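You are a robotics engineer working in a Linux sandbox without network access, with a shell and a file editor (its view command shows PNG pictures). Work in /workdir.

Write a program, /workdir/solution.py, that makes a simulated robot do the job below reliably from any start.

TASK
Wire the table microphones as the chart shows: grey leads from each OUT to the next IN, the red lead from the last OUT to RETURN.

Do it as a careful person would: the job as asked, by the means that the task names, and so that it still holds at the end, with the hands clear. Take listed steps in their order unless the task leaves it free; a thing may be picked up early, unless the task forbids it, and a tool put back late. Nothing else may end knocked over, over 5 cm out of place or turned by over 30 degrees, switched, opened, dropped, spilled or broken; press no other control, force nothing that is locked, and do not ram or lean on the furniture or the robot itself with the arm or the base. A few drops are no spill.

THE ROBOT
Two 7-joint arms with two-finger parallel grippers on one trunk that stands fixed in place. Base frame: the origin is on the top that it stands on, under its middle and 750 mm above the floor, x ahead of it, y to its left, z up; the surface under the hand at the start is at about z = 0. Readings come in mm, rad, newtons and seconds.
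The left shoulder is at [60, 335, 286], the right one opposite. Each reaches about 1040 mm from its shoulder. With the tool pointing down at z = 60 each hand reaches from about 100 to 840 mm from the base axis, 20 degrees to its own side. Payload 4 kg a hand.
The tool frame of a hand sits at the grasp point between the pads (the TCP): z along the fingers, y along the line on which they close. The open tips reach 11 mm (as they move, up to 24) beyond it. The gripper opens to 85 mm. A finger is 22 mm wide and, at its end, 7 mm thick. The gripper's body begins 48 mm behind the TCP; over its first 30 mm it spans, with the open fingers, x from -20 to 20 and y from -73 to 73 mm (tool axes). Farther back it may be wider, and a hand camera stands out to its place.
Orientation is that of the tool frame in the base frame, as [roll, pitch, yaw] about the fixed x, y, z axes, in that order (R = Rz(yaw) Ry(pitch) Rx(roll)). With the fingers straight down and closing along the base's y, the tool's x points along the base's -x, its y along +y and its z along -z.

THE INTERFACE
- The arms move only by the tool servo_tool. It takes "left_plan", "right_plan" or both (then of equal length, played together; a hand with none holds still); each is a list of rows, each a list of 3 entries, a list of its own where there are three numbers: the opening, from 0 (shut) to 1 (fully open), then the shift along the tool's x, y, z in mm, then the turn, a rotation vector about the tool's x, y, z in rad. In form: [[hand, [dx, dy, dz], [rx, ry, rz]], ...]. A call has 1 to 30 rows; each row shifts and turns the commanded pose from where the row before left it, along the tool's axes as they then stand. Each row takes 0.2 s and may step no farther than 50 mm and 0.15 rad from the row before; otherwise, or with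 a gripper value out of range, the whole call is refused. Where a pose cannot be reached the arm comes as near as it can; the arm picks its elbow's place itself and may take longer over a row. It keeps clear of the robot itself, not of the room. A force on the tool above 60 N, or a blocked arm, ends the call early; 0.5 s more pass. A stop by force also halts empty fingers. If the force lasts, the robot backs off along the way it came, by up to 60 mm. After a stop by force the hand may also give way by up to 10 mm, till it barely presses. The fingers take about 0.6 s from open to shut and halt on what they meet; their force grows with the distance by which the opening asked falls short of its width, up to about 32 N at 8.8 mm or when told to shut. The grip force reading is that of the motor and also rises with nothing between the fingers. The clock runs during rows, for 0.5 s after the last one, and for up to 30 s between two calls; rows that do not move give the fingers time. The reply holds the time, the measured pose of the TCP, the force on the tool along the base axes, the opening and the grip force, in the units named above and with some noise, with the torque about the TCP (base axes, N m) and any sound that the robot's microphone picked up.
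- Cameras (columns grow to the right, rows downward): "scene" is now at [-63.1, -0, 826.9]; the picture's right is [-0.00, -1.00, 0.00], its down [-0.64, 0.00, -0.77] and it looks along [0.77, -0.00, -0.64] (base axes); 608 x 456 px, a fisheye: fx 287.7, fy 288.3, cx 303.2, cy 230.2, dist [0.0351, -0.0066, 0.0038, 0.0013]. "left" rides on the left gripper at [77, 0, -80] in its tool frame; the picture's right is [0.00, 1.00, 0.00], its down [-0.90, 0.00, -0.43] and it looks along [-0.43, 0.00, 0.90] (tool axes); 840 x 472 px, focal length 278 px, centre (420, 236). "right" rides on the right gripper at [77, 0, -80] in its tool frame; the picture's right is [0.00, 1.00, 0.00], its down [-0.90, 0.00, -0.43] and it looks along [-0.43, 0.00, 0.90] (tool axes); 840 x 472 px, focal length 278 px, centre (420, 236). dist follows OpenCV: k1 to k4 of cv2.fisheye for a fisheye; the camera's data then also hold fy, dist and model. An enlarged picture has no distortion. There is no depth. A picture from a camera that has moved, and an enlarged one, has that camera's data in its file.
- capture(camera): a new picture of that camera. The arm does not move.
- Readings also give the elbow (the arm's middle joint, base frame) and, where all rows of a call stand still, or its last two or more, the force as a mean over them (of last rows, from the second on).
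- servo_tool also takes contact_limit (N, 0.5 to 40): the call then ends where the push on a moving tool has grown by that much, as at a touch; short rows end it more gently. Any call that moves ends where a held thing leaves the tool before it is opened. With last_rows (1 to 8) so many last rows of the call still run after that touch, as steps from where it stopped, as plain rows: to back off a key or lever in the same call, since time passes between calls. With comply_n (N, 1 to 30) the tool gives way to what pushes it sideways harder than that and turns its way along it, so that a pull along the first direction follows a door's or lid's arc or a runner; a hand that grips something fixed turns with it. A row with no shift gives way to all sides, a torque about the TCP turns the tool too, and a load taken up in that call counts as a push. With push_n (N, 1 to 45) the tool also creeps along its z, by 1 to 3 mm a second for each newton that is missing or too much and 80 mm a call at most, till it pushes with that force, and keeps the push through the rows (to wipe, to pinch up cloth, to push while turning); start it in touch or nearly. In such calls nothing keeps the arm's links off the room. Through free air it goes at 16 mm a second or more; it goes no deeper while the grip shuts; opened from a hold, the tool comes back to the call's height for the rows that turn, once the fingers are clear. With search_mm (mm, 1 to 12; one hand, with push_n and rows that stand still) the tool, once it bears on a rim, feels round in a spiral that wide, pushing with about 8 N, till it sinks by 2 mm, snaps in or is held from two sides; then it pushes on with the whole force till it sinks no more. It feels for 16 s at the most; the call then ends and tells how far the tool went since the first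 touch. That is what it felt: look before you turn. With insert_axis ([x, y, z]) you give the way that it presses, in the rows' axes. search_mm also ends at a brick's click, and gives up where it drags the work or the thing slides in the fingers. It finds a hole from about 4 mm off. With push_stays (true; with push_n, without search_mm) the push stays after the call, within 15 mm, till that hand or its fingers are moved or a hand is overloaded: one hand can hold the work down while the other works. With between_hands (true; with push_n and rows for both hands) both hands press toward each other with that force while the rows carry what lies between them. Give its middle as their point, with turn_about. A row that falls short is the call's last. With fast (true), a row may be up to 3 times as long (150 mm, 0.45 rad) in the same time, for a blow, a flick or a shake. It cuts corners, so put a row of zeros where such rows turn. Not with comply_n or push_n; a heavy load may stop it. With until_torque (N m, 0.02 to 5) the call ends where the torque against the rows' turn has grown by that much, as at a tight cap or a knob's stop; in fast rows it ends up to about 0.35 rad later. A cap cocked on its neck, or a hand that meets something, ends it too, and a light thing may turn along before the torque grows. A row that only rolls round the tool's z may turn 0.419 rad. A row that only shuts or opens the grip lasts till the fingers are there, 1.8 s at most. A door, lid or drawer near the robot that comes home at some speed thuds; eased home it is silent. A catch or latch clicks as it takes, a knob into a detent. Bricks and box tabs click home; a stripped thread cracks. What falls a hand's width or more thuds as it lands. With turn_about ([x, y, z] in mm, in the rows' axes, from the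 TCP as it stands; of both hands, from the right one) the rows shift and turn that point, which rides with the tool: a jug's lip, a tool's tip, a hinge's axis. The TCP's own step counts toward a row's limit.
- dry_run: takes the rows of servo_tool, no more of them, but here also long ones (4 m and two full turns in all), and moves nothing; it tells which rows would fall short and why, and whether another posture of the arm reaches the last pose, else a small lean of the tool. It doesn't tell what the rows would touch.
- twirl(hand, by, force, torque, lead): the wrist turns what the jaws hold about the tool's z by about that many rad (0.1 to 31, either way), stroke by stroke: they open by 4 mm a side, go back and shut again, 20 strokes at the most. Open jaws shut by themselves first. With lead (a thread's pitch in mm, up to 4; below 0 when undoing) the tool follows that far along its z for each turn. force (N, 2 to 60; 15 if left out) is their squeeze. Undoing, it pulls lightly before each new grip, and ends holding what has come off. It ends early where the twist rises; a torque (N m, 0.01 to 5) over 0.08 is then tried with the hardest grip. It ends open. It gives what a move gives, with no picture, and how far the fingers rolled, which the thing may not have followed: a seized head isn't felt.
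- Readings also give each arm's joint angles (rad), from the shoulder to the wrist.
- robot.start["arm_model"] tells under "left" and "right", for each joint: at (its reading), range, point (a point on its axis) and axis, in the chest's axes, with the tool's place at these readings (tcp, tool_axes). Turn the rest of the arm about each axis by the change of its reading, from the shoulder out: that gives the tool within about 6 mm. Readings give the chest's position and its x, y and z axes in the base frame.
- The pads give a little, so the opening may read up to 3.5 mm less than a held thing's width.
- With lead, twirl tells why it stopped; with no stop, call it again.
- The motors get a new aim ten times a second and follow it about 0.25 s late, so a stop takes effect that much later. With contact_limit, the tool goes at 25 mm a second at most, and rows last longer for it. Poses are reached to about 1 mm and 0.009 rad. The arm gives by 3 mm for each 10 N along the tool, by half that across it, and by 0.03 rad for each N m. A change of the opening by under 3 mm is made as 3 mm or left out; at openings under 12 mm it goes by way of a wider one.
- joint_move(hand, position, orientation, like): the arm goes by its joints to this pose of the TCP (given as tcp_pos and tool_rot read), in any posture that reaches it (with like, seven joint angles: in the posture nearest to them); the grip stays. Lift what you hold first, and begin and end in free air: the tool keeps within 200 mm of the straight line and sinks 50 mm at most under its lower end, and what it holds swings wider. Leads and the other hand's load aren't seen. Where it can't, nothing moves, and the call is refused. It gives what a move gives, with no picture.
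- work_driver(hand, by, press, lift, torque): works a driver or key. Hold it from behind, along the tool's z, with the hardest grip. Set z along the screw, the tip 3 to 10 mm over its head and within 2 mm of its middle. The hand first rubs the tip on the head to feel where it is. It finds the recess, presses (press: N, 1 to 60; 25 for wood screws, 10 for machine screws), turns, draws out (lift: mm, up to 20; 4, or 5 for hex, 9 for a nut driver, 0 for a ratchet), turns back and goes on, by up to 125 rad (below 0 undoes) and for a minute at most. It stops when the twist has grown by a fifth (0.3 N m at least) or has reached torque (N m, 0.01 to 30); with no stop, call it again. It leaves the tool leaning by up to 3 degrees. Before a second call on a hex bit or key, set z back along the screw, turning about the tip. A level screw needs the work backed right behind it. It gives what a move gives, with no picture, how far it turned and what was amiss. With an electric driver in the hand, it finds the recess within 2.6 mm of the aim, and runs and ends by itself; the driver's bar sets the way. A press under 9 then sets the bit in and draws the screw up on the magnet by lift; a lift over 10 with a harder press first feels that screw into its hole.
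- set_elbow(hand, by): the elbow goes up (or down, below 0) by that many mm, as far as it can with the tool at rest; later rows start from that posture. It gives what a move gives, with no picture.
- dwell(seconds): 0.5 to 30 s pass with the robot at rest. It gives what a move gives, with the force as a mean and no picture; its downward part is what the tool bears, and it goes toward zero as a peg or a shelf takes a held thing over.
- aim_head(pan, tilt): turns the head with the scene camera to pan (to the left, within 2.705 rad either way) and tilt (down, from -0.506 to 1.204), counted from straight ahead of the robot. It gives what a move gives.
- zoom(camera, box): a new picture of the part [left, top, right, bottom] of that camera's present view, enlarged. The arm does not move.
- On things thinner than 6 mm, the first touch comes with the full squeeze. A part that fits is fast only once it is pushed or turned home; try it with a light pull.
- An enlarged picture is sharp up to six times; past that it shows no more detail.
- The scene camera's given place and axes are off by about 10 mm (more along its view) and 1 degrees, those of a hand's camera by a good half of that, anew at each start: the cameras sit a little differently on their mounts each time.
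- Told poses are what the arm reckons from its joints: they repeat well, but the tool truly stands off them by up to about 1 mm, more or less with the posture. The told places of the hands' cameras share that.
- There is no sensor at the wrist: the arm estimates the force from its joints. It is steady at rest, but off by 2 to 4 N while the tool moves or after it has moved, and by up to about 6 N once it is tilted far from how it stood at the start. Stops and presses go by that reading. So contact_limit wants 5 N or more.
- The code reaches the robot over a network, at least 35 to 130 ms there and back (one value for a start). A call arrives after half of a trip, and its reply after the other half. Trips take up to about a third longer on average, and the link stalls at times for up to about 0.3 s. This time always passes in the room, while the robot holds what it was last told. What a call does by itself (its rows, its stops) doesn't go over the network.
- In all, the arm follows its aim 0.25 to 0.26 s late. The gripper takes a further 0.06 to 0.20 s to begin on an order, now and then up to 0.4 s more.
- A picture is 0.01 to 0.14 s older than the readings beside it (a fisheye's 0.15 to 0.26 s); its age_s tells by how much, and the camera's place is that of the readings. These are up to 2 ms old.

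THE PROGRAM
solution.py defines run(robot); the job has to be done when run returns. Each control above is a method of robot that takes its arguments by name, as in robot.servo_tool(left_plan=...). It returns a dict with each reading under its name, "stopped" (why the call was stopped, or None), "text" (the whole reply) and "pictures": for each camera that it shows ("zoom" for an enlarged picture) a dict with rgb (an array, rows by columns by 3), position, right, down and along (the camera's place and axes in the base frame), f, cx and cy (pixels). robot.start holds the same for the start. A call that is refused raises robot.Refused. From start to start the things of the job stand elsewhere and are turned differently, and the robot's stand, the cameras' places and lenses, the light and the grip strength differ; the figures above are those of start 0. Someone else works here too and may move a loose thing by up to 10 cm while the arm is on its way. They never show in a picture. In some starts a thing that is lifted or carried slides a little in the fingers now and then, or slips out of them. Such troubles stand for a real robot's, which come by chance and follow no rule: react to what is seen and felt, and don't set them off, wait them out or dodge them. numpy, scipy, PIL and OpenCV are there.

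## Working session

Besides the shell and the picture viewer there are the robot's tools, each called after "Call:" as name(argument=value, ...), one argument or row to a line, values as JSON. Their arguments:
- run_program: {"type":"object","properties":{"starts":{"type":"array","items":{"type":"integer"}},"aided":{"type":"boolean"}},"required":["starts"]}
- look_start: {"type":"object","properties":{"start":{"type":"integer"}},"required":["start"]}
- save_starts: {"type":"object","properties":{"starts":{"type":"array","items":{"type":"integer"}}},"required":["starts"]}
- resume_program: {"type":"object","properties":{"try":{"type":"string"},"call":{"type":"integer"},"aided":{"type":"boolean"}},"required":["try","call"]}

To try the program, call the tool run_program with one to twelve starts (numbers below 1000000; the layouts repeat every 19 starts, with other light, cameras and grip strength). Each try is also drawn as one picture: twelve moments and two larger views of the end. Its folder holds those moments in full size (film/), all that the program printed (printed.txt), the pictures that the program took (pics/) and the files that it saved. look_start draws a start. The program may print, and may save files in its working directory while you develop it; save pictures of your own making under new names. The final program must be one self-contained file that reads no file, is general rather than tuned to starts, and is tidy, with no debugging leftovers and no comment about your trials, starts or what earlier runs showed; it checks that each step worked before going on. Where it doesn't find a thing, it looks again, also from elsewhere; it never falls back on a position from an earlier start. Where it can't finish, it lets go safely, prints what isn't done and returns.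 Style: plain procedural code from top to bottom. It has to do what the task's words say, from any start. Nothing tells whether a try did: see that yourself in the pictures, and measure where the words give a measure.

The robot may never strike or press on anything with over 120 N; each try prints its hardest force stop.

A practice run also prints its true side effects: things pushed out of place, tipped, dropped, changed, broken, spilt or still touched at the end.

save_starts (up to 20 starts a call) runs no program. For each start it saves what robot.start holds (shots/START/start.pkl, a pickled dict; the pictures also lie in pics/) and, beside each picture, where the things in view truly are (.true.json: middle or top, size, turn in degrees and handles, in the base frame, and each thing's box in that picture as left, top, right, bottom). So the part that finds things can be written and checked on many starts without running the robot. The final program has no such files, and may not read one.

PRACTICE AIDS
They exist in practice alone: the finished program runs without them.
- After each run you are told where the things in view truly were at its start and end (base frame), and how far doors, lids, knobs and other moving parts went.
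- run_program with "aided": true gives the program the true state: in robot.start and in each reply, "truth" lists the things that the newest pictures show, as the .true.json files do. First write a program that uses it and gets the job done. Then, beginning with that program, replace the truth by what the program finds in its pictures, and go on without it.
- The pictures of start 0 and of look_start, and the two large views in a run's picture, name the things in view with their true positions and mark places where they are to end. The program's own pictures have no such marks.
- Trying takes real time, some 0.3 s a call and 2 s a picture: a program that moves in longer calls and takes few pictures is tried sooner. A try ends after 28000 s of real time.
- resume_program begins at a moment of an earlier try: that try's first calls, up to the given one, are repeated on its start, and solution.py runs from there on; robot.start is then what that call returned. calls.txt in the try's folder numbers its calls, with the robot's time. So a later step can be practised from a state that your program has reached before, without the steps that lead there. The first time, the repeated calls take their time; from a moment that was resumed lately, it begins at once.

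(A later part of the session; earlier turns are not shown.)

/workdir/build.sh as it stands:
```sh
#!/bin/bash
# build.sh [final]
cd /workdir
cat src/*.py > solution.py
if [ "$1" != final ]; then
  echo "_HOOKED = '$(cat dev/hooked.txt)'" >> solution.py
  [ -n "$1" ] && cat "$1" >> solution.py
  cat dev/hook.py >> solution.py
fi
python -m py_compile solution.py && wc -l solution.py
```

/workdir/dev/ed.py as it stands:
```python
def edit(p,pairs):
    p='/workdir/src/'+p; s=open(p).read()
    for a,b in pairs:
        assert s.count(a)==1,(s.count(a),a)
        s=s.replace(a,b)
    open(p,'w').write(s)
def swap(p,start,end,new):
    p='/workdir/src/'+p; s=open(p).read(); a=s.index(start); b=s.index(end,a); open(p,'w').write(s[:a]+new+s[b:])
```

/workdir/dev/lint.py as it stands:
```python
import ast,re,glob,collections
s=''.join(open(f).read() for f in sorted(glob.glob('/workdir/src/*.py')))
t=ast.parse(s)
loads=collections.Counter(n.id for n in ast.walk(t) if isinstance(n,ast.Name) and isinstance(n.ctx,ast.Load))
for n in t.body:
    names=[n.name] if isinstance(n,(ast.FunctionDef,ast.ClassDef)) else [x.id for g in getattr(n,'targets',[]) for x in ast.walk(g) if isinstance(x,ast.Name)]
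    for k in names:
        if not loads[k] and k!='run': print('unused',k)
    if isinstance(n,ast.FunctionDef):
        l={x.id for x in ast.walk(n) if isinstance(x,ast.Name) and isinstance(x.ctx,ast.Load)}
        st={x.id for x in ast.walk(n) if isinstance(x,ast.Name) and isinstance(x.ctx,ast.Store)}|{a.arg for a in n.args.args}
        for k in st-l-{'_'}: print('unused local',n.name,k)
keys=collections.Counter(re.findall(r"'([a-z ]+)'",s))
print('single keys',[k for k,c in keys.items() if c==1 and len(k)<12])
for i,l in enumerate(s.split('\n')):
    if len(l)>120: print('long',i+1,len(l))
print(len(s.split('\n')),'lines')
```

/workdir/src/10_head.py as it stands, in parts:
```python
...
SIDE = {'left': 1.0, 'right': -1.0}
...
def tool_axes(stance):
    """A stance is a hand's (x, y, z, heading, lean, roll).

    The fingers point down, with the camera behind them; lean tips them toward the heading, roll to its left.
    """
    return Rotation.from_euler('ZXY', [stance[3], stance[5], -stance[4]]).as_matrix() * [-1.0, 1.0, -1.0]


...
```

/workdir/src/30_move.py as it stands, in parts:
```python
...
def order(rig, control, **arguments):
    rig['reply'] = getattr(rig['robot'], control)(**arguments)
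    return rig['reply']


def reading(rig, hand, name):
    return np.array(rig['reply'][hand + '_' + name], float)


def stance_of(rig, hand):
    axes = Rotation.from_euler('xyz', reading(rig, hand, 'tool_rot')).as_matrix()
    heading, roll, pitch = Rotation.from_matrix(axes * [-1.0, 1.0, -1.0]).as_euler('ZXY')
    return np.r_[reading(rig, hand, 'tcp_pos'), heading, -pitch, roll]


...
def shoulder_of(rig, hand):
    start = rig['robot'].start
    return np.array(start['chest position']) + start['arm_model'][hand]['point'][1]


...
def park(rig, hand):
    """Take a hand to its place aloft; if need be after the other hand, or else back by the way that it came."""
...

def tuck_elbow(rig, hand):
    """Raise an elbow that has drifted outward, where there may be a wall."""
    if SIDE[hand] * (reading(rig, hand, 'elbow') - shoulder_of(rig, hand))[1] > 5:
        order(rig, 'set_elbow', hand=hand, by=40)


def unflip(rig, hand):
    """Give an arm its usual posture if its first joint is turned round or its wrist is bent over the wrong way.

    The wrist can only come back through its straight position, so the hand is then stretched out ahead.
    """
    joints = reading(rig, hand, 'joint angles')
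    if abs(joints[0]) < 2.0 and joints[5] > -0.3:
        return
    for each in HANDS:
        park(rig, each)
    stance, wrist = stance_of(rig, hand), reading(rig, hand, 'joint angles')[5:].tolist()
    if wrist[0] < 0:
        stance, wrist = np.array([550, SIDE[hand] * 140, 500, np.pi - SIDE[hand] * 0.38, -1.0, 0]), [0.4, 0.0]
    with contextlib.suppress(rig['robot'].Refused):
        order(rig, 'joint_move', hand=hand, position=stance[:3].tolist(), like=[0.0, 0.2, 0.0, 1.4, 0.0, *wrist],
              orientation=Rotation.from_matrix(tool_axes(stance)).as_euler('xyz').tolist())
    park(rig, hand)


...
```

```bash
cd /workdir && python - <<'E'
exec(open('dev/ed.py').read())
edit('30_move.py',[('''def tuck_elbow(rig, hand):
    """Raise an elbow that has drifted outward, where there may be a wall."""
    if SIDE[hand] * (reading(rig, hand, 'elbow') - shoulder_of(rig, hand))[1] > 5:
        order(rig, 'set_elbow', hand=hand, by=40)
''','''def take_posture(rig, hand, stance, wrist):
    """Go to a stance by the joints, the elbow up over the shoulder and the last two joints near these angles."""
    with contextlib.suppress(rig['robot'].Refused):
        order(rig, 'joint_move', hand=hand, position=stance[:3].tolist(), like=[0.0, 0.2, 0.0, 1.4, 0.0, *wrist],
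              orientation=Rotation.from_matrix(tool_axes(stance)).as_euler('xyz').tolist())


def tuck_elbow(rig, hand):
    """Bring back an elbow that has drifted outward, where there may be a wall."""
    if SIDE[hand] * (reading(rig, hand, 'elbow') - shoulder_of(rig, hand))[1] > 5:
        take_posture(rig, hand, stance_of(rig, hand), reading(rig, hand, 'joint angles')[5:].tolist())
'''),
('''    with contextlib.suppress(rig['robot'].Refused):
        order(rig, 'joint_move', hand=hand, position=stance[:3].tolist(), like=[0.0, 0.2, 0.0, 1.4, 0.0, *wrist],
              orientation=Rotation.from_matrix(tool_axes(stance)).as_euler('xyz').tolist())
    park(rig, hand)
''','''    take_posture(rig, hand, stance, wrist)
    park(rig, hand)
''')])
E
./build.sh dev/resume.py && sed -n '/^def take_posture/,/^def look/p' src/30_move.py
```

```text
1537 solution.py
def take_posture(rig, hand, stance, wrist):
    """Go to a stance by the joints, the elbow up over the shoulder and the last two joints near these angles."""
    with contextlib.suppress(rig['robot'].Refused):
        order(rig, 'joint_move', hand=hand, position=stance[:3].tolist(), like=[0.0, 0.2, 0.0, 1.4, 0.0, *wrist],
              orientation=Rotation.from_matrix(tool_axes(stance)).as_euler('xyz').tolist())


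def tuck_elbow(rig, hand):
    """Bring back an elbow that has drifted outward, where there may be a wall."""
    if SIDE[hand] * (reading(rig, hand, 'elbow') - shoulder_of(rig, hand))[1] > 5:
        take_posture(rig, hand, stance_of(rig, hand), reading(rig, hand, 'joint angles')[5:].tolist())


def unflip(rig, hand):
    """Give an arm its usual posture if its first joint is turned round or its wrist is bent over the wrong way.

    The wrist can only come back through its straight position, so the hand is then stretched out ahead.
    """
    joints = reading(rig, hand, 'joint angles')
    if abs(joints[0]) < 2.0 and joints[5] > -0.3:
        return
    for each in HANDS:
        park(rig, each)
    stance, wrist = stance_of(rig, hand), reading(rig, hand, 'joint angles')[5:].tolist()
    if wrist[0] < 0:
        stance, wrist = np.array([550, SIDE[hand] * 140, 500, np.pi - SIDE[hand] * 0.38, -1.0, 0]), [0.4, 0.0]
    take_posture(rig, hand, stance, wrist)
    park(rig, hand)


def look(rig, hand, target, span):
```

Call:
resume_program(
  try="048_start1029",
  call=425,
)

```text
start 1029: the program ran to its end; ended at 709 s after 43 calls; force stops 0; side effects: none; picture: runs/050_start1029/film.png
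truly, at the start (base frame, mm): short grey lead middle [646.0, 109.0, 3.0]; grey plug middle [638.0, 20.0, 7.0], turned 145.0 degrees; grey plug middle [565.0, 73.0, 7.0], turned 145.0 degrees; short grey lead middle [405.0, 99.0, 3.0]; grey plug middle [416.0, 10.0, 7.0], turned 157.0 degrees; grey plug middle [333.0, 46.0, 7.0], turned 157.0 degrees; short grey lead middle [198.0, 156.0, 3.0]; grey plug middle [275.0, 111.0, 7.0], turned -151.0 degrees; grey plug middle [197.0, 67.0, 7.0], turned -151.0 degrees; long red lead middle [417.0, 196.0, 2.0]; red plug middle [703.0, 16.0, 7.0], turned 169.0 degrees; red plug middle [85.0, 138.0, 7.0], turned 169.0 degrees; yellow table microphone middle [489.0, -139.0, 126.0], turned -175.0 degrees; wiring chart middle [410.0, -331.0, 133.0], turned -179.0 degrees; green table microphone middle [303.0, -138.0, 126.0], turned 177.0 degrees; control unit middle [664.0, -130.0, 39.0], turned -180.0 degrees
truly, at the end (base frame, mm): short grey lead middle [569.0, 29.0, 20.0]; grey plug middle [625.0, -53.0, 30.0], turned -179.0 degrees; grey plug middle [514.0, -42.0, 30.0], turned -175.0 degrees; short grey lead middle [387.0, 28.0, 21.0]; grey plug middle [448.0, -48.0, 30.0], turned -175.0 degrees; grey plug middle [337.0, -49.0, 30.0], turned -176.0 degrees; short grey lead middle [229.0, 29.0, 20.0]; grey plug middle [272.0, -53.0, 30.0], turned -179.0 degrees; grey plug middle [176.0, -43.0, 30.0], turned 174.0 degrees; long red lead middle [412.0, 113.0, 7.0]; red plug middle [705.0, -52.0, 30.0], turned -180.0 degrees; red plug middle [111.0, -36.0, 30.0], turned 174.0 degrees; wiring chart middle [410.0, -331.0, 133.0], turned -179.0 degrees; yellow table microphone middle [490.0, -139.0, 126.0], turned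 -175.0 degrees; green table microphone middle [311.0, -146.0, 126.0], turned -176.0 degrees
All eight plugs are in.
real 64 cpu 6
```

```bash
cd /workdir && grep -E '^ *#[0-9]+ [LR] ' runs/050_start1029/log.txt | cut -c1-170 | head -30
```

```text
  #429 R 0 hand=right position=[429.5, -257.9, 440.8] like=[0.0, 0.2, 0.0, 1.4, 0.0, 1.737, -0.871] orientation=[3.138, 2.220446049250313e-16, -0.5530000000000002] [429.5
  #431 L 18 [590.4 100.1 331.8] F [-2 0 -0] w [85.3] el [298 257 625] q [0.32 -1.88]  
  #436 L 10 [663.1 -2.1 80.6] F [-1 0 -1] w [85.3] el [398 197 498] q [0.39 -1.89]  
  #438 R 21 [700.3 -146.1 116.4] F [-1 0 -1] w [0] el [431 -300 483] q [0.1 1.86]  
    #439 R 11 contact_limit=6 [700.1 -144.2 89.9] F [-1 1 2] w [0] el [437 -298 471] q [0.1 1.85] stopped in row 11 (right hand): LIMIT 
    #440 R 6 push_n=36 push_stays=True [700.1 -144.1 89.8] F [-16 -4 36] w [0] el [436 -299 472] q [0.1 1.85]  
  #442 L 10 [573.7 29.8 86.7] F [-2 1 -2] w [25.7] el [392 227 523] q [0.32 -1.11]  
    #444 L 2 [576.6 33.2 44.5] F [-2 1 1] w [25.7] el [409 222 495] q [0.31 -1.02]  
    #445 L 5 contact_limit=8 [576.3 33.3 26.9] F [-1 1 -1] w [25.7] el [412 220 489] q [0.32 -1.02]  
    #446 L 2 [576.5 33 27.1] F [-0 1 -1] w [14.9] el [411 220 490] q [0.32 -1.02]  
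  #447 L 18 [702.7 -8.8 49.8] F [-1 1 -0] w [15.1] el [426 187 436] q [0.39 -1.89]  
    #448 L 5 [703.3 -22.8 51] F [0 1 1] w [15.1] el [426 181 430] q [0.4 -1.91]  
    #449 L 12 contact_limit=12 [704.1 -35.4 50.5] F [-4 8 2] w [14.9] el [426 170 417] q [0.43 -1.94]  
    #450 L 13 contact_limit=20 [704.3 -36.3 50.6] F [-2 4 -1] w [15.1] el [427 168 414] q [0.43 -1.95] stopped in row 11 (left hand): LIMIT 
    #451 L 2 [704.5 -37.4 52.8] F [-1 3 -2] w [14.9] el [426 153 396] q [0.46 -2]  
    #452 L 14 contact_limit=20 [704.6 -37.6 52.5] F [-1 2 -2] w [15.1] el [427 152 388] q [0.47 -2.01] stopped in row 10 (left hand): LIMIT 
    #453 L 2 [704 -35.7 49.5] F [1 3 -3] w [15.1] el [426 170 418] q [0.43 -1.94]  
    #454 L 15 contact_limit=20 [704.5 -41.5 49.6] F [-1 3 -3] w [15.1] el [428 165 406] q [0.44 -1.96] stopped in row 14 (left hand): LIMIT snap
  #455 L 2 [704.5 -41.7 50.5] F [-2 0 -0] w [26.7] el [426 167 413] q [0.43 -1.95]  
  #456 L 4 [704.3 -31.4 104.4] F [-2 1 -1] w [26.7] el [422 174 432] q [0.42 -1.97]  
  #457 R 3 [699.9 -144 96.1] F [-1 1 -1] w [0] el [435 -298 474] q [0.1 1.86]  
#459 R 11 [429.8 -259.1 440.4] F [2 2 -0] w [0] el [138 -363 698] q [-0.32 1.74]  
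#460 R 0 hand=right position=[429.8, -259.1, 440.4] like=[0.0, 0.2, 0.0, 1.4, 0.0, 1.735, 1.744] orientation=[-3.14, 0.0020000000000000018, 2.065] [430.2 -259.4 440.9] F 
#462 L 9 [570.9 101.1 333.7] F [-2 1 -1] w [85.3] el [276 254 639] q [0.36 -1.87]  
#465 L 10 [228.9 108.8 333.1] F [-1 0 -1] w [85.3] el [11 371 702] q [0.62 -2.28]  
#468 L 7 [430.3 260.1 439.8] F [-0 0 -1] w [85.3] el [125 314 701] q [0.32 -2.1]  
```

```bash
cd /workdir && grep -E '^ *#(429|460) ' runs/050_start1029/log.txt | cut -c150-330; grep -E '^ *#(429|438|460)' runs/050_start1029/calls.txt | cut -c1-200 | head; head -5 runs/050_start1029/calls.txt | cut -c1-200
```

```text
0000000000002] [429.5 -256.9 440.7] F [1 2 -1] w [0] el [129 -329 701] q [0.09 -0.77]  
30.2 -259.4 440.9] F [2 0 -1] w [0] el [129 -329 701] q [0.1 1.86]  
1 2.6 s servo_tool
2 4.9 s servo_tool
3 6.3 s aim_head
4 6.3 s zoom
5 6.5 s dry_run
```

```bash
cd /workdir && ./build.sh && python dev/lint.py | head
```

```text
1535 solution.py
unused local reachable plan
single keys ['cx', 'cy', 'stopped', 'point', 'elbow', 'down', 'along', 'position', 'snap', 'heard', ' ']
1447 lines
```

Call:
run_program(
  starts=[211,212,213,214,216,218,220,221,224,225,226,227],
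)

```text
start 211: the program ran to its end; ended at 539 s after 302 calls; force stops 0; side effects: none; picture: runs/051_start211/film.png
truly, at the start (base frame, mm): short grey lead middle [227.0, 162.0, 3.0]; grey plug middle [278.0, 235.0, 7.0], turned -65.0 degrees; grey plug middle [316.0, 153.0, 7.0], turned -65.0 degrees; short grey lead middle [233.0, 18.0, 3.0]; grey plug middle [314.0, 56.0, 7.0], turned -95.0 degrees; grey plug middle [306.0, -34.0, 7.0], turned -95.0 degrees; short grey lead middle [173.0, -191.0, 3.0]; grey plug middle [254.0, -155.0, 7.0], turned -97.0 degrees; grey plug middle [244.0, -245.0, 7.0], turned -96.0 degrees; long red lead middle [328.0, -108.0, 4.0]; red plug middle [359.0, 211.0, 7.0], turned -85.0 degrees; red plug middle [418.0, -417.0, 7.0], turned -85.0 degrees; control unit middle [488.0, 225.0, 39.0], turned -80.0 degrees; green table microphone middle [488.0, -147.0, 126.0], turned -90.0 degrees; yellow table microphone middle [477.0, 24.0, 126.0], turned -95.0 degrees; blue table microphone middle [488.0, -322.0, 126.0], turned -89.0 degrees
truly, at the end (base frame, mm): short grey lead middle [327.0, 124.0, 20.0]; grey plug middle [420.0, 173.0, 30.0], turned -80.0 degrees; grey plug middle [386.0, 65.0, 30.0], turned -95.0 degrees; short grey lead middle [312.0, -61.0, 20.0]; grey plug middle [380.0, -1.0, 30.0], turned -94.0 degrees; grey plug middle [395.0, -117.0, 30.0], turned -88.0 degrees; short grey lead middle [319.0, -238.0, 21.0]; grey plug middle [398.0, -183.0, 30.0], turned -88.0 degrees; grey plug middle [393.0, -291.0, 30.0], turned -89.0 degrees; long red lead middle [324.0, -78.0, 11.0]; red plug middle [406.0, 252.0, 30.0], turned -80.0 degrees; red plug middle [395.0,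 -357.0, 30.0], turned -89.0 degrees; blue table microphone middle [488.0, -322.0, 126.0], turned -89.0 degrees; control unit middle [488.0, 226.0, 39.0], turned -80.0 degrees; green table microphone middle [491.0, -145.0, 126.0], turned -87.0 degrees; grooved post middle [430.0, 515.0, 114.0], turned 90.0 degrees
All eight plugs are in.
real 528 cpu 52

start 212: the program ran to its end; ended at 408 s after 261 calls; force stops 0; side effects: none; picture: runs/051_start212/film.png
truly, at the start (base frame, mm): short grey lead middle [646.0, 109.0, 3.0]; grey plug middle [638.0, 20.0, 7.0], turned 145.0 degrees; grey plug middle [565.0, 73.0, 7.0], turned 145.0 degrees; short grey lead middle [405.0, 99.0, 3.0]; grey plug middle [416.0, 10.0, 7.0], turned 157.0 degrees; grey plug middle [333.0, 46.0, 7.0], turned 157.0 degrees; short grey lead middle [198.0, 156.0, 3.0]; grey plug middle [275.0, 111.0, 7.0], turned -151.0 degrees; grey plug middle [197.0, 67.0, 7.0], turned -151.0 degrees; long red lead middle [417.0, 196.0, 2.0]; red plug middle [703.0, 16.0, 7.0], turned 169.0 degrees; red plug middle [85.0, 138.0, 7.0], turned 169.0 degrees; yellow table microphone middle [489.0, -139.0, 126.0], turned -175.0 degrees; wiring chart middle [410.0, -331.0, 133.0], turned -179.0 degrees; green table microphone middle [303.0, -138.0, 126.0], turned 177.0 degrees; control unit middle [664.0, -130.0, 39.0], turned -180.0 degrees
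truly, at the end (base frame, mm): short grey lead middle [568.0, 29.0, 21.0]; grey plug middle [624.0, -53.0, 30.0], turned -179.0 degrees; grey plug middle [514.0, -42.0, 30.0], turned -175.0 degrees; short grey lead middle [390.0, 28.0, 20.0]; grey plug middle [448.0, -48.0, 30.0], turned -175.0 degrees; grey plug middle [338.0, -48.0, 30.0], turned -179.0 degrees; short grey lead middle [222.0, 29.0, 21.0]; grey plug middle [273.0, -50.0, 30.0], turned 179.0 degrees; grey plug middle [171.0, -47.0, 30.0], turned -178.0 degrees; long red lead middle [412.0, 103.0, 7.0]; red plug middle [704.0, -53.0, 30.0], turned -180.0 degrees; red plug middle [106.0, -48.0, 30.0], turned 179.0 degrees; wiring chart middle [410.0, -331.0, 133.0], turned -179.0 degrees; yellow table microphone middle [490.0, -139.0, 126.0], turned -175.0 degrees; green table microphone middle [307.0, -143.0, 126.0], turned -179.0 degrees
All eight plugs are in.
real 489 cpu 51

start 213: the program ran to its end; ended at 504 s after 335 calls; force stops 0; side effects: none; picture: runs/051_start213/film.png
truly, at the start (base frame, mm): short grey lead middle [573.0, 80.0, 3.0]; grey plug middle [632.0, 13.0, 7.0], turned -169.0 degrees; grey plug middle [544.0, -4.0, 7.0], turned -169.0 degrees; short grey lead middle [460.0, 127.0, 3.0]; grey plug middle [466.0, 38.0, 7.0], turned 153.0 degrees; grey plug middle [385.0, 78.0, 7.0], turned 153.0 degrees; short grey lead middle [243.0, 161.0, 4.0]; grey plug middle [311.0, 102.0, 7.0], turned -160.0 degrees; grey plug middle [226.0, 73.0, 7.0], turned -161.0 degrees; long red lead middle [419.0, 162.0, 3.0]; red plug middle [737.0, 47.0, 7.0], turned -179.0 degrees; red plug middle [107.0, 34.0, 7.0], turned -179.0 degrees; wiring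 chart middle [400.0, -335.0, 133.0], turned 180.0 degrees; yellow table microphone middle [469.0, -147.0, 126.0], turned 178.0 degrees; green table microphone middle [289.0, -144.0, 126.0], turned 174.0 degrees; control unit middle [656.0, -122.0, 39.0], turned -178.0 degrees
truly, at the end (base frame, mm): short grey lead middle [558.0, 26.0, 21.0]; grey plug middle [613.0, -47.0, 30.0], turned -177.0 degrees; grey plug middle [506.0, -54.0, 30.0], turned 178.0 degrees; short grey lead middle [388.0, 24.0, 21.0]; grey plug middle [440.0, -52.0, 30.0], turned 178.0 degrees; grey plug middle [330.0, -53.0, 30.0], turned 176.0 degrees; short grey lead middle [228.0, 24.0, 15.0]; grey plug middle [264.0, -48.0, 30.0], turned 176.0 degrees; grey plug middle [177.0, -55.0, 30.0], turned 170.0 degrees; long red lead middle [426.0, 86.0, 8.0]; red plug middle [693.0, -44.0, 30.0], turned -178.0 degrees; red plug middle [112.0, -44.0, 30.0], turned 170.0 degrees; wiring chart middle [400.0, -335.0, 133.0], turned 180.0 degrees; yellow table microphone middle [470.0, -147.0, 126.0], turned 178.0 degrees; green table microphone middle [290.0, -145.0, 126.0], turned 176.0 degrees
All eight plugs are in.
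real 583 cpu 65

start 214: the program ran to its end; ended at 446 s after 291 calls; force stops 0; side effects: none; picture: runs/051_start214/film.png
truly, at the start (base frame, mm): short grey lead middle [644.0, 84.0, 3.0]; grey plug middle [669.0, -2.0, 7.0], turned 166.0 degrees; grey plug middle [582.0, 19.0, 7.0], turned 166.0 degrees; short grey lead middle [426.0, 162.0, 3.0]; grey plug middle [464.0, 81.0, 7.0], turned 175.0 degrees; grey plug middle [374.0, 88.0, 7.0], turned 175.0 degrees; short grey lead middle [161.0, 95.0, 3.0]; grey plug middle [228.0, 39.0, 7.0], turned -157.0 degrees; grey plug middle [145.0, 4.0, 7.0], turned -157.0 degrees; long red lead middle [417.0, 199.0, 2.0]; red plug middle [725.0, 63.0, 7.0], turned 177.0 degrees; red plug middle [96.0, 93.0, 7.0], turned 177.0 degrees; yellow table microphone middle [456.0, -140.0, 126.0], turned -176.0 degrees; wiring chart middle [413.0, -331.0, 133.0], turned 179.0 degrees; green table microphone middle [297.0, -134.0, 126.0], turned -177.0 degrees; control unit middle [650.0, -137.0, 39.0], turned -169.0 degrees
truly, at the end (base frame, mm): short grey lead middle [535.0, 20.0, 21.0]; grey plug middle [597.0, -69.0, 30.0], turned -169.0 degrees; grey plug middle [481.0, -43.0, 30.0], turned -176.0 degrees; short grey lead middle [368.0, 33.0, 20.0]; grey plug middle [416.0, -48.0, 30.0], turned -175.0 degrees; grey plug middle [325.0, -39.0, 30.0], turned -177.0 degrees; short grey lead middle [223.0, 26.0, 20.0]; grey plug middle [259.0, -42.0, 30.0], turned -177.0 degrees; grey plug middle [175.0, -59.0, 30.0], turned 171.0 degrees; long red lead middle [408.0, 116.0, 7.0]; red plug middle [676.0, -54.0, 30.0], turned -170.0 degrees; red plug middle [110.0, -48.0, 30.0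], turned 171.0 degrees; wiring chart middle [413.0, -331.0, 133.0], turned 179.0 degrees; yellow table microphone middle [456.0, -140.0, 126.0], turned -175.0 degrees
All eight plugs are in.
real 514 cpu 55

start 216: the program ran to its end; ended at 452 s after 305 calls; force stops 0; side effects: none; picture: runs/051_start216/film.png
truly, at the start (base frame, mm): short grey lead middle [625.0, 68.0, 3.0]; grey plug middle [671.0, -9.0, 7.0], turned -179.0 degrees; grey plug middle [581.0, -10.0, 7.0], turned -179.0 degrees; short grey lead middle [415.0, 69.0, 3.0]; grey plug middle [451.0, -12.0, 7.0], turned 174.0 degrees; grey plug middle [362.0, -3.0, 7.0], turned 174.0 degrees; short grey lead middle [266.0, 154.0, 3.0]; grey plug middle [313.0, 78.0, 7.0], turned -178.0 degrees; grey plug middle [223.0, 75.0, 7.0], turned -178.0 degrees; long red lead middle [457.0, 254.0, 2.0]; red plug middle [751.0, 87.0, 7.0], turned 171.0 degrees; red plug middle [128.0, 181.0, 7.0], turned 171.0 degrees; wiring chart middle [408.0, -333.0, 133.0], turned 179.0 degrees; yellow table microphone middle [475.0, -138.0, 126.0], turned 180.0 degrees; green table microphone middle [314.0, -140.0, 126.0], turned -176.0 degrees; control unit middle [648.0, -118.0, 39.0], turned 179.0 degrees
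truly, at the end (base frame, mm): short grey lead middle [559.0, 35.0, 21.0]; grey plug middle [610.0, -40.0, 30.0], turned 179.0 degrees; grey plug middle [508.0, -43.0, 30.0], turned -180.0 degrees; short grey lead middle [388.0, 33.0, 21.0]; grey plug middle [442.0, -44.0, 30.0], turned -180.0 degrees; grey plug middle [339.0, -44.0, 30.0], turned -175.0 degrees; short grey lead middle [224.0, 19.0, 20.0]; grey plug middle [273.0, -50.0, 30.0], turned -175.0 degrees; grey plug middle [180.0, -66.0, 30.0], turned 176.0 degrees; long red lead middle [416.0, 107.0, 7.0]; red plug middle [690.0, -42.0, 30.0], turned 179.0 degrees; red plug middle [114.0, -61.0, 30.0], turned 176.0 degrees; wiring chart middle [408.0, -333.0, 133.0], turned 179.0 degrees; yellow table microphone middle [475.0, -138.0, 126.0], turned -180.0 degrees; green table microphone middle [315.0, -141.0, 126.0], turned -175.0 degrees
All eight plugs are in.
real 514 cpu 64

start 218: the program ran to its end; ended at 395 s after 244 calls; force stops 0; side effects: none; picture: runs/051_start218/film.png
truly, at the start (base frame, mm): short grey lead middle [535.0, 68.0, 3.0]; grey plug middle [578.0, -11.0, 7.0], turned 179.0 degrees; grey plug middle [488.0, -9.0, 7.0], turned 179.0 degrees; short grey lead middle [363.0, 100.0, 3.0]; grey plug middle [438.0, 51.0, 7.0], turned -153.0 degrees; grey plug middle [357.0, 11.0, 7.0], turned -153.0 degrees; short grey lead middle [212.0, 77.0, 3.0]; grey plug middle [256.0, -1.0, 7.0], turned 179.0 degrees; grey plug middle [166.0, 0.0, 7.0], turned 180.0 degrees; long red lead middle [415.0, 138.0, 2.0]; red plug middle [714.0, -19.0, 7.0], turned 173.0 degrees; red plug middle [88.0, 53.0, 7.0], turned 173.0 degrees; green table microphone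 middle [309.0, -136.0, 126.0], turned -178.0 degrees; yellow table microphone middle [470.0, -146.0, 126.0], turned 178.0 degrees; wiring chart middle [398.0, -331.0, 133.0], turned 179.0 degrees; blue table microphone middle [154.0, -140.0, 126.0], turned 178.0 degrees
truly, at the end (base frame, mm): short grey lead middle [562.0, 21.0, 20.0]; grey plug middle [614.0, -57.0, 30.0], turned 179.0 degrees; grey plug middle [507.0, -53.0, 30.0], turned 178.0 degrees; short grey lead middle [390.0, 30.0, 20.0]; grey plug middle [441.0, -51.0, 30.0], turned 178.0 degrees; grey plug middle [337.0, -41.0, 30.0], turned -177.0 degrees; short grey lead middle [226.0, 29.0, 20.0]; grey plug middle [272.0, -45.0, 30.0], turned -178.0 degrees; grey plug middle [187.0, -50.0, 30.0], turned -177.0 degrees; long red lead middle [413.0, 99.0, 7.0]; red plug middle [694.0, -58.0, 30.0], turned 179.0 degrees; red plug middle [122.0, -53.0, 30.0], turned -179.0 degrees; wiring chart middle [398.0, -331.0, 133.0], turned 179.0 degrees; yellow table microphone middle [470.0, -146.0, 126.0], turned 178.0 degrees; green table microphone middle [309.0, -137.0, 126.0], turned -177.0 degrees
All eight plugs are in.
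real 421 cpu 45

start 220: the program ran to its end; ended at 486 s after 299 calls; force stops 0; side effects: none; picture: runs/051_start220/film.png
truly, at the start (base frame, mm): short grey lead middle [217.0, 106.0, 4.0]; grey plug middle [279.0, 166.0, 7.0], turned -82.0 degrees; grey plug middle [309.0, 57.0, 7.0], turned -97.0 degrees; short grey lead middle [247.0, -37.0, 5.0]; grey plug middle [324.0, 10.0, 7.0], turned -88.0 degrees; grey plug middle [325.0, -84.0, 7.0], turned -91.0 degrees; short grey lead middle [237.0, -161.0, 6.0]; grey plug middle [324.0, -132.0, 7.0], turned -99.0 degrees; grey plug middle [303.0, -218.0, 7.0], turned -99.0 degrees; long red lead middle [265.0, 30.0, 2.0]; red plug middle [416.0, 333.0, 7.0], turned -95.0 degrees; red plug middle [363.0, -295.0, 7.0], turned -95.0 degrees; control unit middle [462.0, 221.0, 39.0], turned -90.0 degrees; green table microphone middle [483.0, -122.0, 126.0], turned -94.0 degrees; black knob middle [410.0, 375.0, 13.0], turned 90.0 degrees; yellow table microphone middle [496.0, 31.0, 126.0], turned -90.0 degrees
truly, at the end (base frame, mm): short grey lead middle [318.0, 120.0, 20.0]; grey plug middle [385.0, 181.0, 30.0], turned -90.0 degrees; grey plug middle [402.0, 64.0, 30.0], turned -90.0 degrees; short grey lead middle [320.0, -37.0, 20.0]; grey plug middle [402.0, -2.0, 30.0], turned -90.0 degrees; grey plug middle [391.0, -82.0, 30.0], turned -94.0 degrees; short grey lead middle [317.0, -202.0, 20.0]; grey plug middle [387.0, -148.0, 30.0], turned -94.0 degrees; grey plug middle [400.0, -260.0, 30.0], turned -93.0 degrees; long red lead middle [269.0, -13.0, 7.0]; red plug middle [385.0, 261.0, 30.0], turned -90.0 degrees; red plug middle [396.0, -326.0, 30.0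], turned -93.0 degrees; blue table microphone middle [492.0, -297.0, 126.0], turned -93.0 degrees; control unit middle [462.0, 221.0, 39.0], turned -90.0 degrees; grooved post middle [430.0, 515.0, 114.0], turned 90.0 degrees; green table microphone middle [483.0, -122.0, 126.0], turned -94.0 degrees
All eight plugs are in.
real 496 cpu 51

start 221: the program ran to its end; ended at 420 s after 258 calls; force stops 0; side effects: none; picture: runs/051_start221/film.png
truly, at the start (base frame, mm): short grey lead middle [595.0, 99.0, 3.0]; grey plug middle [664.0, 42.0, 7.0], turned -160.0 degrees; grey plug middle [579.0, 11.0, 7.0], turned -160.0 degrees; short grey lead middle [457.0, 111.0, 3.0]; grey plug middle [470.0, 22.0, 7.0], turned 158.0 degrees; grey plug middle [387.0, 56.0, 7.0], turned 158.0 degrees; short grey lead middle [290.0, 97.0, 3.0]; grey plug middle [328.0, 16.0, 7.0], turned 175.0 degrees; grey plug middle [238.0, 24.0, 7.0], turned 175.0 degrees; long red lead middle [433.0, 203.0, 2.0]; red plug middle [751.0, 91.0, 7.0], turned -178.0 degrees; red plug middle [122.0, 73.0, 7.0], turned -178.0 degrees; wiring chart middle [370.0, -339.0, 133.0], turned 179.0 degrees; yellow table microphone middle [479.0, -141.0, 126.0], turned 178.0 degrees; green table microphone middle [316.0, -141.0, 126.0], turned -174.0 degrees; control unit middle [661.0, -133.0, 39.0], turned -166.0 degrees
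truly, at the end (base frame, mm): short grey lead middle [558.0, 19.0, 19.0]; grey plug middle [605.0, -68.0, 30.0], turned -167.0 degrees; grey plug middle [515.0, -48.0, 30.0], turned 178.0 degrees; short grey lead middle [391.0, 30.0, 20.0]; grey plug middle [450.0, -45.0, 30.0], turned 178.0 degrees; grey plug middle [338.0, -45.0, 30.0], turned -173.0 degrees; short grey lead middle [226.0, 24.0, 19.0]; grey plug middle [272.0, -54.0, 30.0], turned -173.0 degrees; grey plug middle [183.0, -53.0, 30.0], turned 177.0 degrees; long red lead middle [411.0, 114.0, 7.0]; red plug middle [683.0, -49.0, 29.0], turned -166.0 degrees; red plug middle [117.0, -49.0, 29.0], turned 177.0 degrees; wiring chart middle [370.0, -339.0, 133.0], turned 179.0 degrees; yellow table microphone middle [479.0, -141.0, 126.0], turned 178.0 degrees; green table microphone middle [317.0, -143.0, 126.0], turned -173.0 degrees
All eight plugs are in.
real 452 cpu 45

start 224: the program ran to its end; ended at 507 s after 275 calls; force stops 0; side effects: none; picture: runs/051_start224/film.png
truly, at the start (base frame, mm): short grey lead middle [272.0, 95.0, 3.0]; grey plug middle [346.0, 126.0, 7.0], turned -86.0 degrees; grey plug middle [353.0, 37.0, 7.0], turned -88.0 degrees; short grey lead middle [188.0, 2.0, 3.0]; grey plug middle [274.0, 31.0, 7.0], turned -102.0 degrees; grey plug middle [252.0, -61.0, 7.0], turned -104.0 degrees; short grey lead middle [232.0, -207.0, 5.0]; grey plug middle [305.0, -178.0, 7.0], turned -103.0 degrees; grey plug middle [311.0, -255.0, 7.0], turned -94.0 degrees; long red lead middle [234.0, -93.0, 3.0]; red plug middle [346.0, 224.0, 7.0], turned -88.0 degrees; red plug middle [360.0, -406.0, 7.0], turned -91.0 degrees; control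 unit middle [471.0, 204.0, 39.0], turned -99.0 degrees; yellow table microphone middle [493.0, 31.0, 126.0], turned -91.0 degrees; green table microphone middle [478.0, -146.0, 126.0], turned -96.0 degrees; blue table microphone middle [485.0, -311.0, 126.0], turned -85.0 degrees
truly, at the end (base frame, mm): short grey lead middle [320.0, 142.0, 20.0]; grey plug middle [389.0, 177.0, 30.0], turned -99.0 degrees; grey plug middle [399.0, 67.0, 30.0], turned -92.0 degrees; short grey lead middle [317.0, -44.0, 15.0]; grey plug middle [398.0, 0.0, 30.0], turned -91.0 degrees; grey plug middle [388.0, -105.0, 30.0], turned -95.0 degrees; short grey lead middle [310.0, -229.0, 20.0]; grey plug middle [382.0, -170.0, 30.0], turned -95.0 degrees; grey plug middle [389.0, -286.0, 30.0], turned -85.0 degrees; long red lead middle [286.0, -65.0, 8.0]; red plug middle [402.0, 255.0, 30.0], turned -99.0 degrees; red plug middle [394.0, -352.0, 30.0], turned -85.0 degrees; blue table microphone middle [485.0, -311.0, 126.0], turned -85.0 degrees; control unit middle [471.0, 204.0, 39.0], turned -99.0 degrees; grooved post middle [430.0, 515.0, 114.0], turned 90.0 degrees; green table microphone middle [479.0, -146.0, 126.0], turned -95.0 degrees
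All eight plugs are in.
real 487 cpu 46

start 225: the program ran to its end; ended at 497 s after 347 calls; force stops 0; side effects: none; picture: runs/051_start225/film.png
truly, at the start (base frame, mm): short grey lead middle [571.0, 117.0, 3.0]; grey plug middle [633.0, 52.0, 7.0], turned -166.0 degrees; grey plug middle [545.0, 31.0, 7.0], turned -166.0 degrees; short grey lead middle [380.0, 91.0, 4.0]; grey plug middle [460.0, 62.0, 7.0], turned -141.0 degrees; grey plug middle [399.0, 0.0, 7.0], turned -141.0 degrees; short grey lead middle [306.0, 63.0, 4.0]; grey plug middle [337.0, -16.0, 7.0], turned 169.0 degrees; grey plug middle [248.0, -11.0, 7.0], turned 170.0 degrees; long red lead middle [523.0, 205.0, 2.0]; red plug middle [805.0, 18.0, 7.0], turned 168.0 degrees; red plug middle [190.0, 154.0, 7.0], turned 168.0 degrees; yellow table microphone middle [469.0, -132.0, 126.0], turned 172.0 degrees; green table microphone middle [303.0, -138.0, 126.0], turned 180.0 degrees; wiring chart middle [405.0, -337.0, 133.0], turned -179.0 degrees; control unit middle [664.0, -110.0, 39.0], turned -177.0 degrees
truly, at the end (base frame, mm): short grey lead middle [569.0, 37.0, 20.0]; grey plug middle [620.0, -36.0, 30.0], turned -177.0 degrees; grey plug middle [515.0, -43.0, 30.0], turned 172.0 degrees; short grey lead middle [395.0, 37.0, 20.0]; grey plug middle [450.0, -34.0, 30.0], turned 172.0 degrees; grey plug middle [336.0, -43.0, 30.0], turned -180.0 degrees; short grey lead middle [221.0, 14.0, 20.0]; grey plug middle [270.0, -44.0, 30.0], turned -179.0 degrees; grey plug middle [168.0, -80.0, 30.0], turned 164.0 degrees; long red lead middle [430.0, 90.0, 7.0]; red plug middle [700.0, -31.0, 30.0], turned -177.0 degrees; red plug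 middle [105.0, -63.0, 30.0], turned 164.0 degrees; wiring chart middle [405.0, -337.0, 133.0], turned -179.0 degrees; yellow table microphone middle [469.0, -132.0, 126.0], turned 172.0 degrees; green table microphone middle [303.0, -138.0, 126.0], turned -180.0 degrees
All eight plugs are in.
real 539 cpu 67

start 226: the program ran to its end; ended at 524 s after 304 calls; force stops 0; side effects: none; picture: runs/051_start226/film.png
truly, at the start (base frame, mm): short grey lead middle [257.0, 156.0, 3.0]; grey plug middle [340.0, 188.0, 7.0], turned -99.0 degrees; grey plug middle [326.0, 99.0, 7.0], turned -99.0 degrees; short grey lead middle [244.0, -58.0, 3.0]; grey plug middle [297.0, 15.0, 7.0], turned -66.0 degrees; grey plug middle [333.0, -68.0, 7.0], turned -66.0 degrees; short grey lead middle [199.0, -203.0, 3.0]; grey plug middle [264.0, -142.0, 7.0], turned -77.0 degrees; grey plug middle [284.0, -230.0, 7.0], turned -77.0 degrees; long red lead middle [181.0, -66.0, 2.0]; red plug middle [317.0, 243.0, 7.0], turned -93.0 degrees; red plug middle [288.0, -386.0, 7.0], turned -93.0 degrees; green table microphone middle [488.0, -147.0, 126.0], turned -90.0 degrees; blue table microphone middle [474.0, -297.0, 126.0], turned -87.0 degrees; control unit middle [455.0, 223.0, 39.0], turned -88.0 degrees; yellow table microphone middle [484.0, 23.0, 126.0], turned -92.0 degrees
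truly, at the end (base frame, mm): short grey lead middle [309.0, 117.0, 21.0]; grey plug middle [380.0, 180.0, 30.0], turned -87.0 degrees; grey plug middle [391.0, 58.0, 30.0], turned -92.0 degrees; short grey lead middle [316.0, -64.0, 21.0]; grey plug middle [389.0, -8.0, 30.0], turned -91.0 degrees; grey plug middle [395.0, -118.0, 30.0], turned -87.0 degrees; short grey lead middle [314.0, -224.0, 20.0]; grey plug middle [398.0, -183.0, 30.0], turned -89.0 degrees; grey plug middle [384.0, -268.0, 30.0], turned -90.0 degrees; long red lead middle [227.0, -49.0, 7.0]; red plug middle [377.0, 260.0, 30.0], turned -88.0 degrees; red plug middle [384.0, -333.0, 30.0], turned -90.0 degrees; control unit middle [455.0, 223.0, 39.0], turned -88.0 degrees; blue table microphone middle [478.0, -301.0, 126.0], turned -90.0 degrees; grooved post middle [430.0, 515.0, 114.0], turned 90.0 degrees; green table microphone middle [491.0, -147.0, 126.0], turned -87.0 degrees
All eight plugs are in.
real 499 cpu 52

start 227: the program ran to its end; ended at 408 s after 258 calls; force stops 0; side effects: none; picture: runs/051_start227/film.png
truly, at the start (base frame, mm): short grey lead middle [705.0, 126.0, 4.0]; grey plug middle [697.0, 36.0, 7.0], turned 147.0 degrees; grey plug middle [633.0, 84.0, 7.0], turned 152.0 degrees; short grey lead middle [468.0, 142.0, 4.0]; grey plug middle [544.0, 96.0, 7.0], turned -154.0 degrees; grey plug middle [461.0, 51.0, 7.0], turned -153.0 degrees; short grey lead middle [290.0, 140.0, 3.0]; grey plug middle [314.0, 54.0, 7.0], turned 166.0 degrees; grey plug middle [227.0, 76.0, 7.0], turned 166.0 degrees; long red lead middle [500.0, 163.0, 3.0]; red plug middle [796.0, 0.0, 7.0], turned 169.0 degrees; red plug middle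 [170.0, 86.0, 7.0], turned 172.0 degrees; wiring chart middle [447.0, -329.0, 133.0], turned 178.0 degrees; yellow table microphone middle [512.0, -123.0, 126.0], turned -179.0 degrees; green table microphone middle [344.0, -124.0, 126.0], turned -178.0 degrees; blue table microphone middle [192.0, -125.0, 126.0], turned 178.0 degrees
truly, at the end (base frame, mm): short grey lead middle [598.0, 37.0, 14.0]; grey plug middle [652.0, -47.0, 30.0], turned 178.0 degrees; grey plug middle [543.0, -29.0, 29.0], turned -179.0 degrees; short grey lead middle [421.0, 44.0, 14.0]; grey plug middle [477.0, -31.0, 30.0], turned -178.0 degrees; grey plug middle [371.0, -30.0, 30.0], turned -176.0 degrees; short grey lead middle [259.0, 42.0, 20.0]; grey plug middle [305.0, -35.0, 30.0], turned -175.0 degrees; grey plug middle [223.0, -35.0, 30.0], turned -174.0 degrees; long red lead middle [470.0, 65.0, 9.0]; red plug middle [158.0, -40.0, 30.0], turned -178.0 degrees; wiring chart middle [447.0, -329.0, 133.0], turned 178.0 degrees; yellow table microphone middle [513.0, -124.0, 126.0], turned -178.0 degrees; green table microphone middle [346.0, -126.0, 126.0], turned -175.0 degrees
All eight plugs are in.
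real 456 cpu 44
```

```bash
cd /workdir && cp src/30_move.py /tmp/30_move.051; cp src/40_job.py /tmp/40_job.051; grep -l "leant on" runs/051*/log.txt; grep -c "MISS" runs/051*/log.txt; grep -c "like=" runs/051*/log.txt; python dev/ps2.py $(ls runs | grep ^051) | awk '/^==/{r=$2} /\| p.*\| .*\| |S[0-9]|p2[3-9]|p3[0-9]/{print r, $0}' | cut -c1-220 | head -30
```

```text
runs/051_start211/log.txt:0
runs/051_start212/log.txt:0
runs/051_start213/log.txt:0
runs/051_start214/log.txt:0
runs/051_start216/log.txt:0
runs/051_start218/log.txt:0
runs/051_start220/log.txt:0
runs/051_start221/log.txt:0
runs/051_start224/log.txt:0
runs/051_start225/log.txt:0
runs/051_start226/log.txt:0
runs/051_start227/log.txt:0
runs/051_start211/log.txt:0
runs/051_start212/log.txt:1
runs/051_start213/log.txt:2
runs/051_start214/log.txt:1
runs/051_start216/log.txt:2
runs/051_start218/log.txt:0
runs/051_start220/log.txt:0
runs/051_start221/log.txt:3
runs/051_start224/log.txt:0
runs/051_start225/log.txt:0
runs/051_start226/log.txt:0
runs/051_start227/log.txt:1
051_start211 R (2,OUT) 0.1 1.82 | p14,0.0,-0.7 F-9 | p23,-1.4,-0.4 F-26 snap 
051_start212 L (2,OUT) 0.1 2.12 | p13,0.1,0.1 F-6 | p25,-1.7,0.5 F-21 snap 
051_start212 L (3,OUT) 0.1 2.12 | p13,-0.2,0.6 F-5 | p31,-2.5,0.7 F-11 snap 
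051_start213 L (2,OUT) 0.25 1.89 | p12,0.3,0.9 F-1 | p14,-0.0,1.0 F-2 | p19,-0.8,-1.7 F0 snap 
051_start213 L (3,OUT) 0.25 2.19 | p6,-0.3,-0.3 F-2 | S13,-0.6,4.2 F-0 <it sank and bears again, or is held from> | p13,-0.7,4.5 F-0 | p13,-0.7,1.8 F-1 | p18,-1.7,-1.4 F-2 snap 
051_start218 L (3,OUT) 0.1 2.12 | p13,0.1,0.2 F-6 | p26,-1.6,0.0 F-19 snap 
051_start220 L (C,RETURN) 0.1 1.32 | p9,0.9,-1.6 F-2 | p11,1.2,-0.5 F-2 | p20,1.1,2.1 F-1 snap 
051_start221 L (2,OUT) 0.25 2.29 | p14,0.7,0.1 F-6 | p23,-0.9,-1.3 F2 snap 
051_start221 L (2,IN) 0.25 2.29 | p5,-1.1,-0.5 F-2 | S14,0.7,2.2 F-2 <it sank and bears again, or is held from> | p19,0.7,1.9 F-2 snap 
051_start227 L (2,OUT) 0.25 2.39 | p14,-0.4,0.0 F-9 | p23,-1.2,-0.7 F-24 snap 
051_start227 L (1,OUT) 0.25 2.19 | p15,-0.3,0.9 F-7 | p23,0.1,0.1 F-24 snap 
051_start227 L (3,OUT) 0.1 1.42 | p13,0.2,-0.3 F-8 | p29,-1.4,-0.6 F-12 snap 
```

View /workdir/runs/051_start227/film.png

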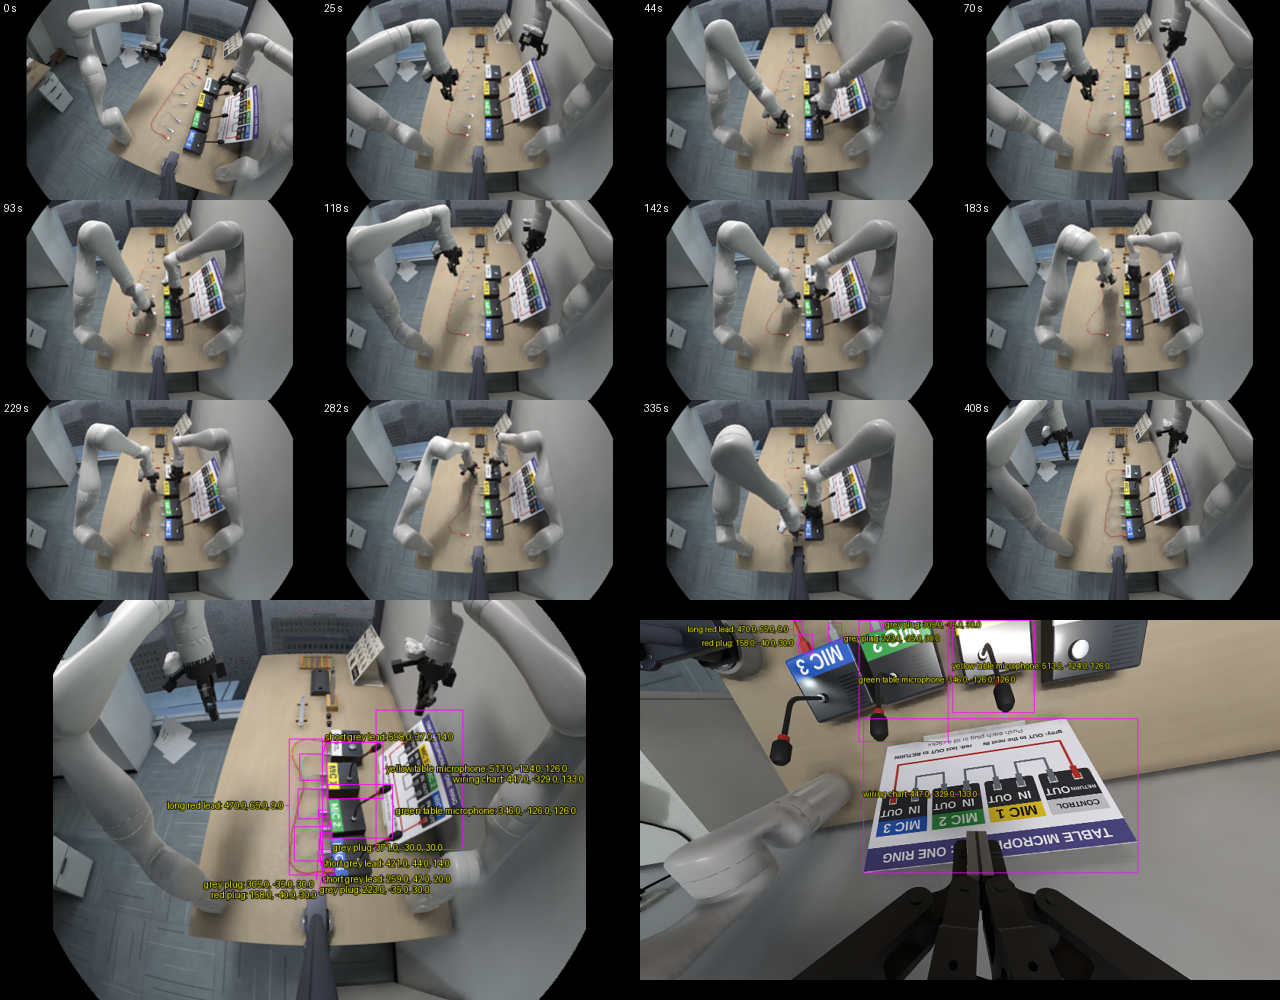

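```bash
cd /workdir && ls runs/051_start227/pics/*.png | tail -3; grep -n "snap" runs/051_start227/log.txt | grep '#' | cut -c1-120 | tail -3
```

```text
runs/051_start227/pics/277_zoom.png
runs/051_start227/pics/293_zoom.png
runs/051_start227/pics/296_zoom.png
467:    #189 L 13 contact_limit=20 [652.3 -39.3 50.5] F [-2 4 1] w [15.3] el [390 149 474] q [0.52 -1.82] stopped in row
544:    #219 L 13 contact_limit=20 [159.9 -32.3 48.5] F [-3 12 4] w [15.3] el [128 119 643] q [1.28 -2.72]  snap
612:    #245 L 12 contact_limit=20 [733.6 -30.8 50.6] F [-8 26 6] w [15.3] el [458 248 395] q [0.22 -1.54]  snap
```

View /workdir/runs/051_start227/pics/293_zoom.png

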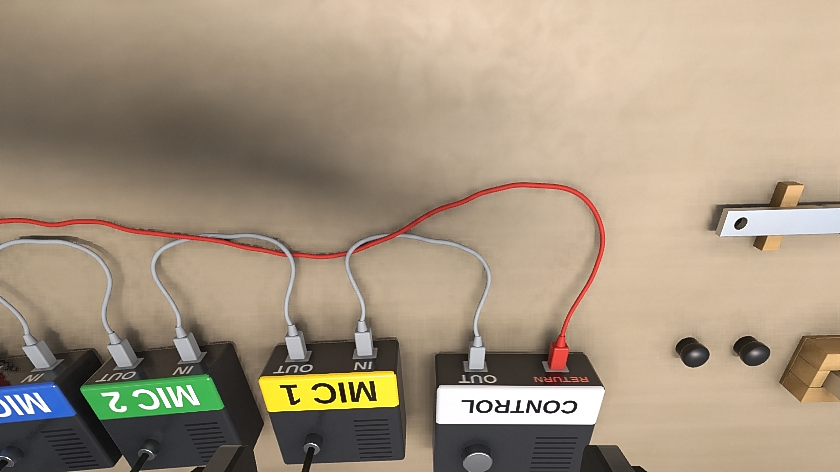

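```bash
cd /workdir && cat runs/0{3[1-9],4[4-8],51}_*/printed.txt 2>/dev/null | grep -v "^All eight" | sed -E 's/^(CONTROL|MIC [0-9]) (IN|OUT|RETURN) - //' | cut -c1-90 | sort | uniq -c | sort -rn | head -20; grep -l "slipped" runs/*/printed.txt | head
```

```text
     25 the right hand did not get through
     20 the plug did not snap in
     16 the holding hand did not meet the top of the box
     14 the lead lies where no hand can take it
     14 the fingers met something on the way down
      9 the plug is not where it was
      7 the left hand did not get through
      6 another lead lies over the plug
      3 Looking round - the fingers met something on the way down
      2 the sockets of CONTROL are not where they were
      2 real 523 cpu 48
      2 a plug has come out of its socket
      1 the plug slipped out of the fingers
      1 the fingers did not get the cable
      1 start 218.9 [500.8 -93.6  89.7] [ 0.5 -0.7  0.7] stopped in row 10 (right hand): the force
      1 real 958 cpu 107
      1 real 873 cpu 141
      1 real 825 cpu 113
      1 real 814 cpu 93
      1 real 802 cpu 55
runs/022_start10/printed.txt
runs/033_start59/printed.txt
```

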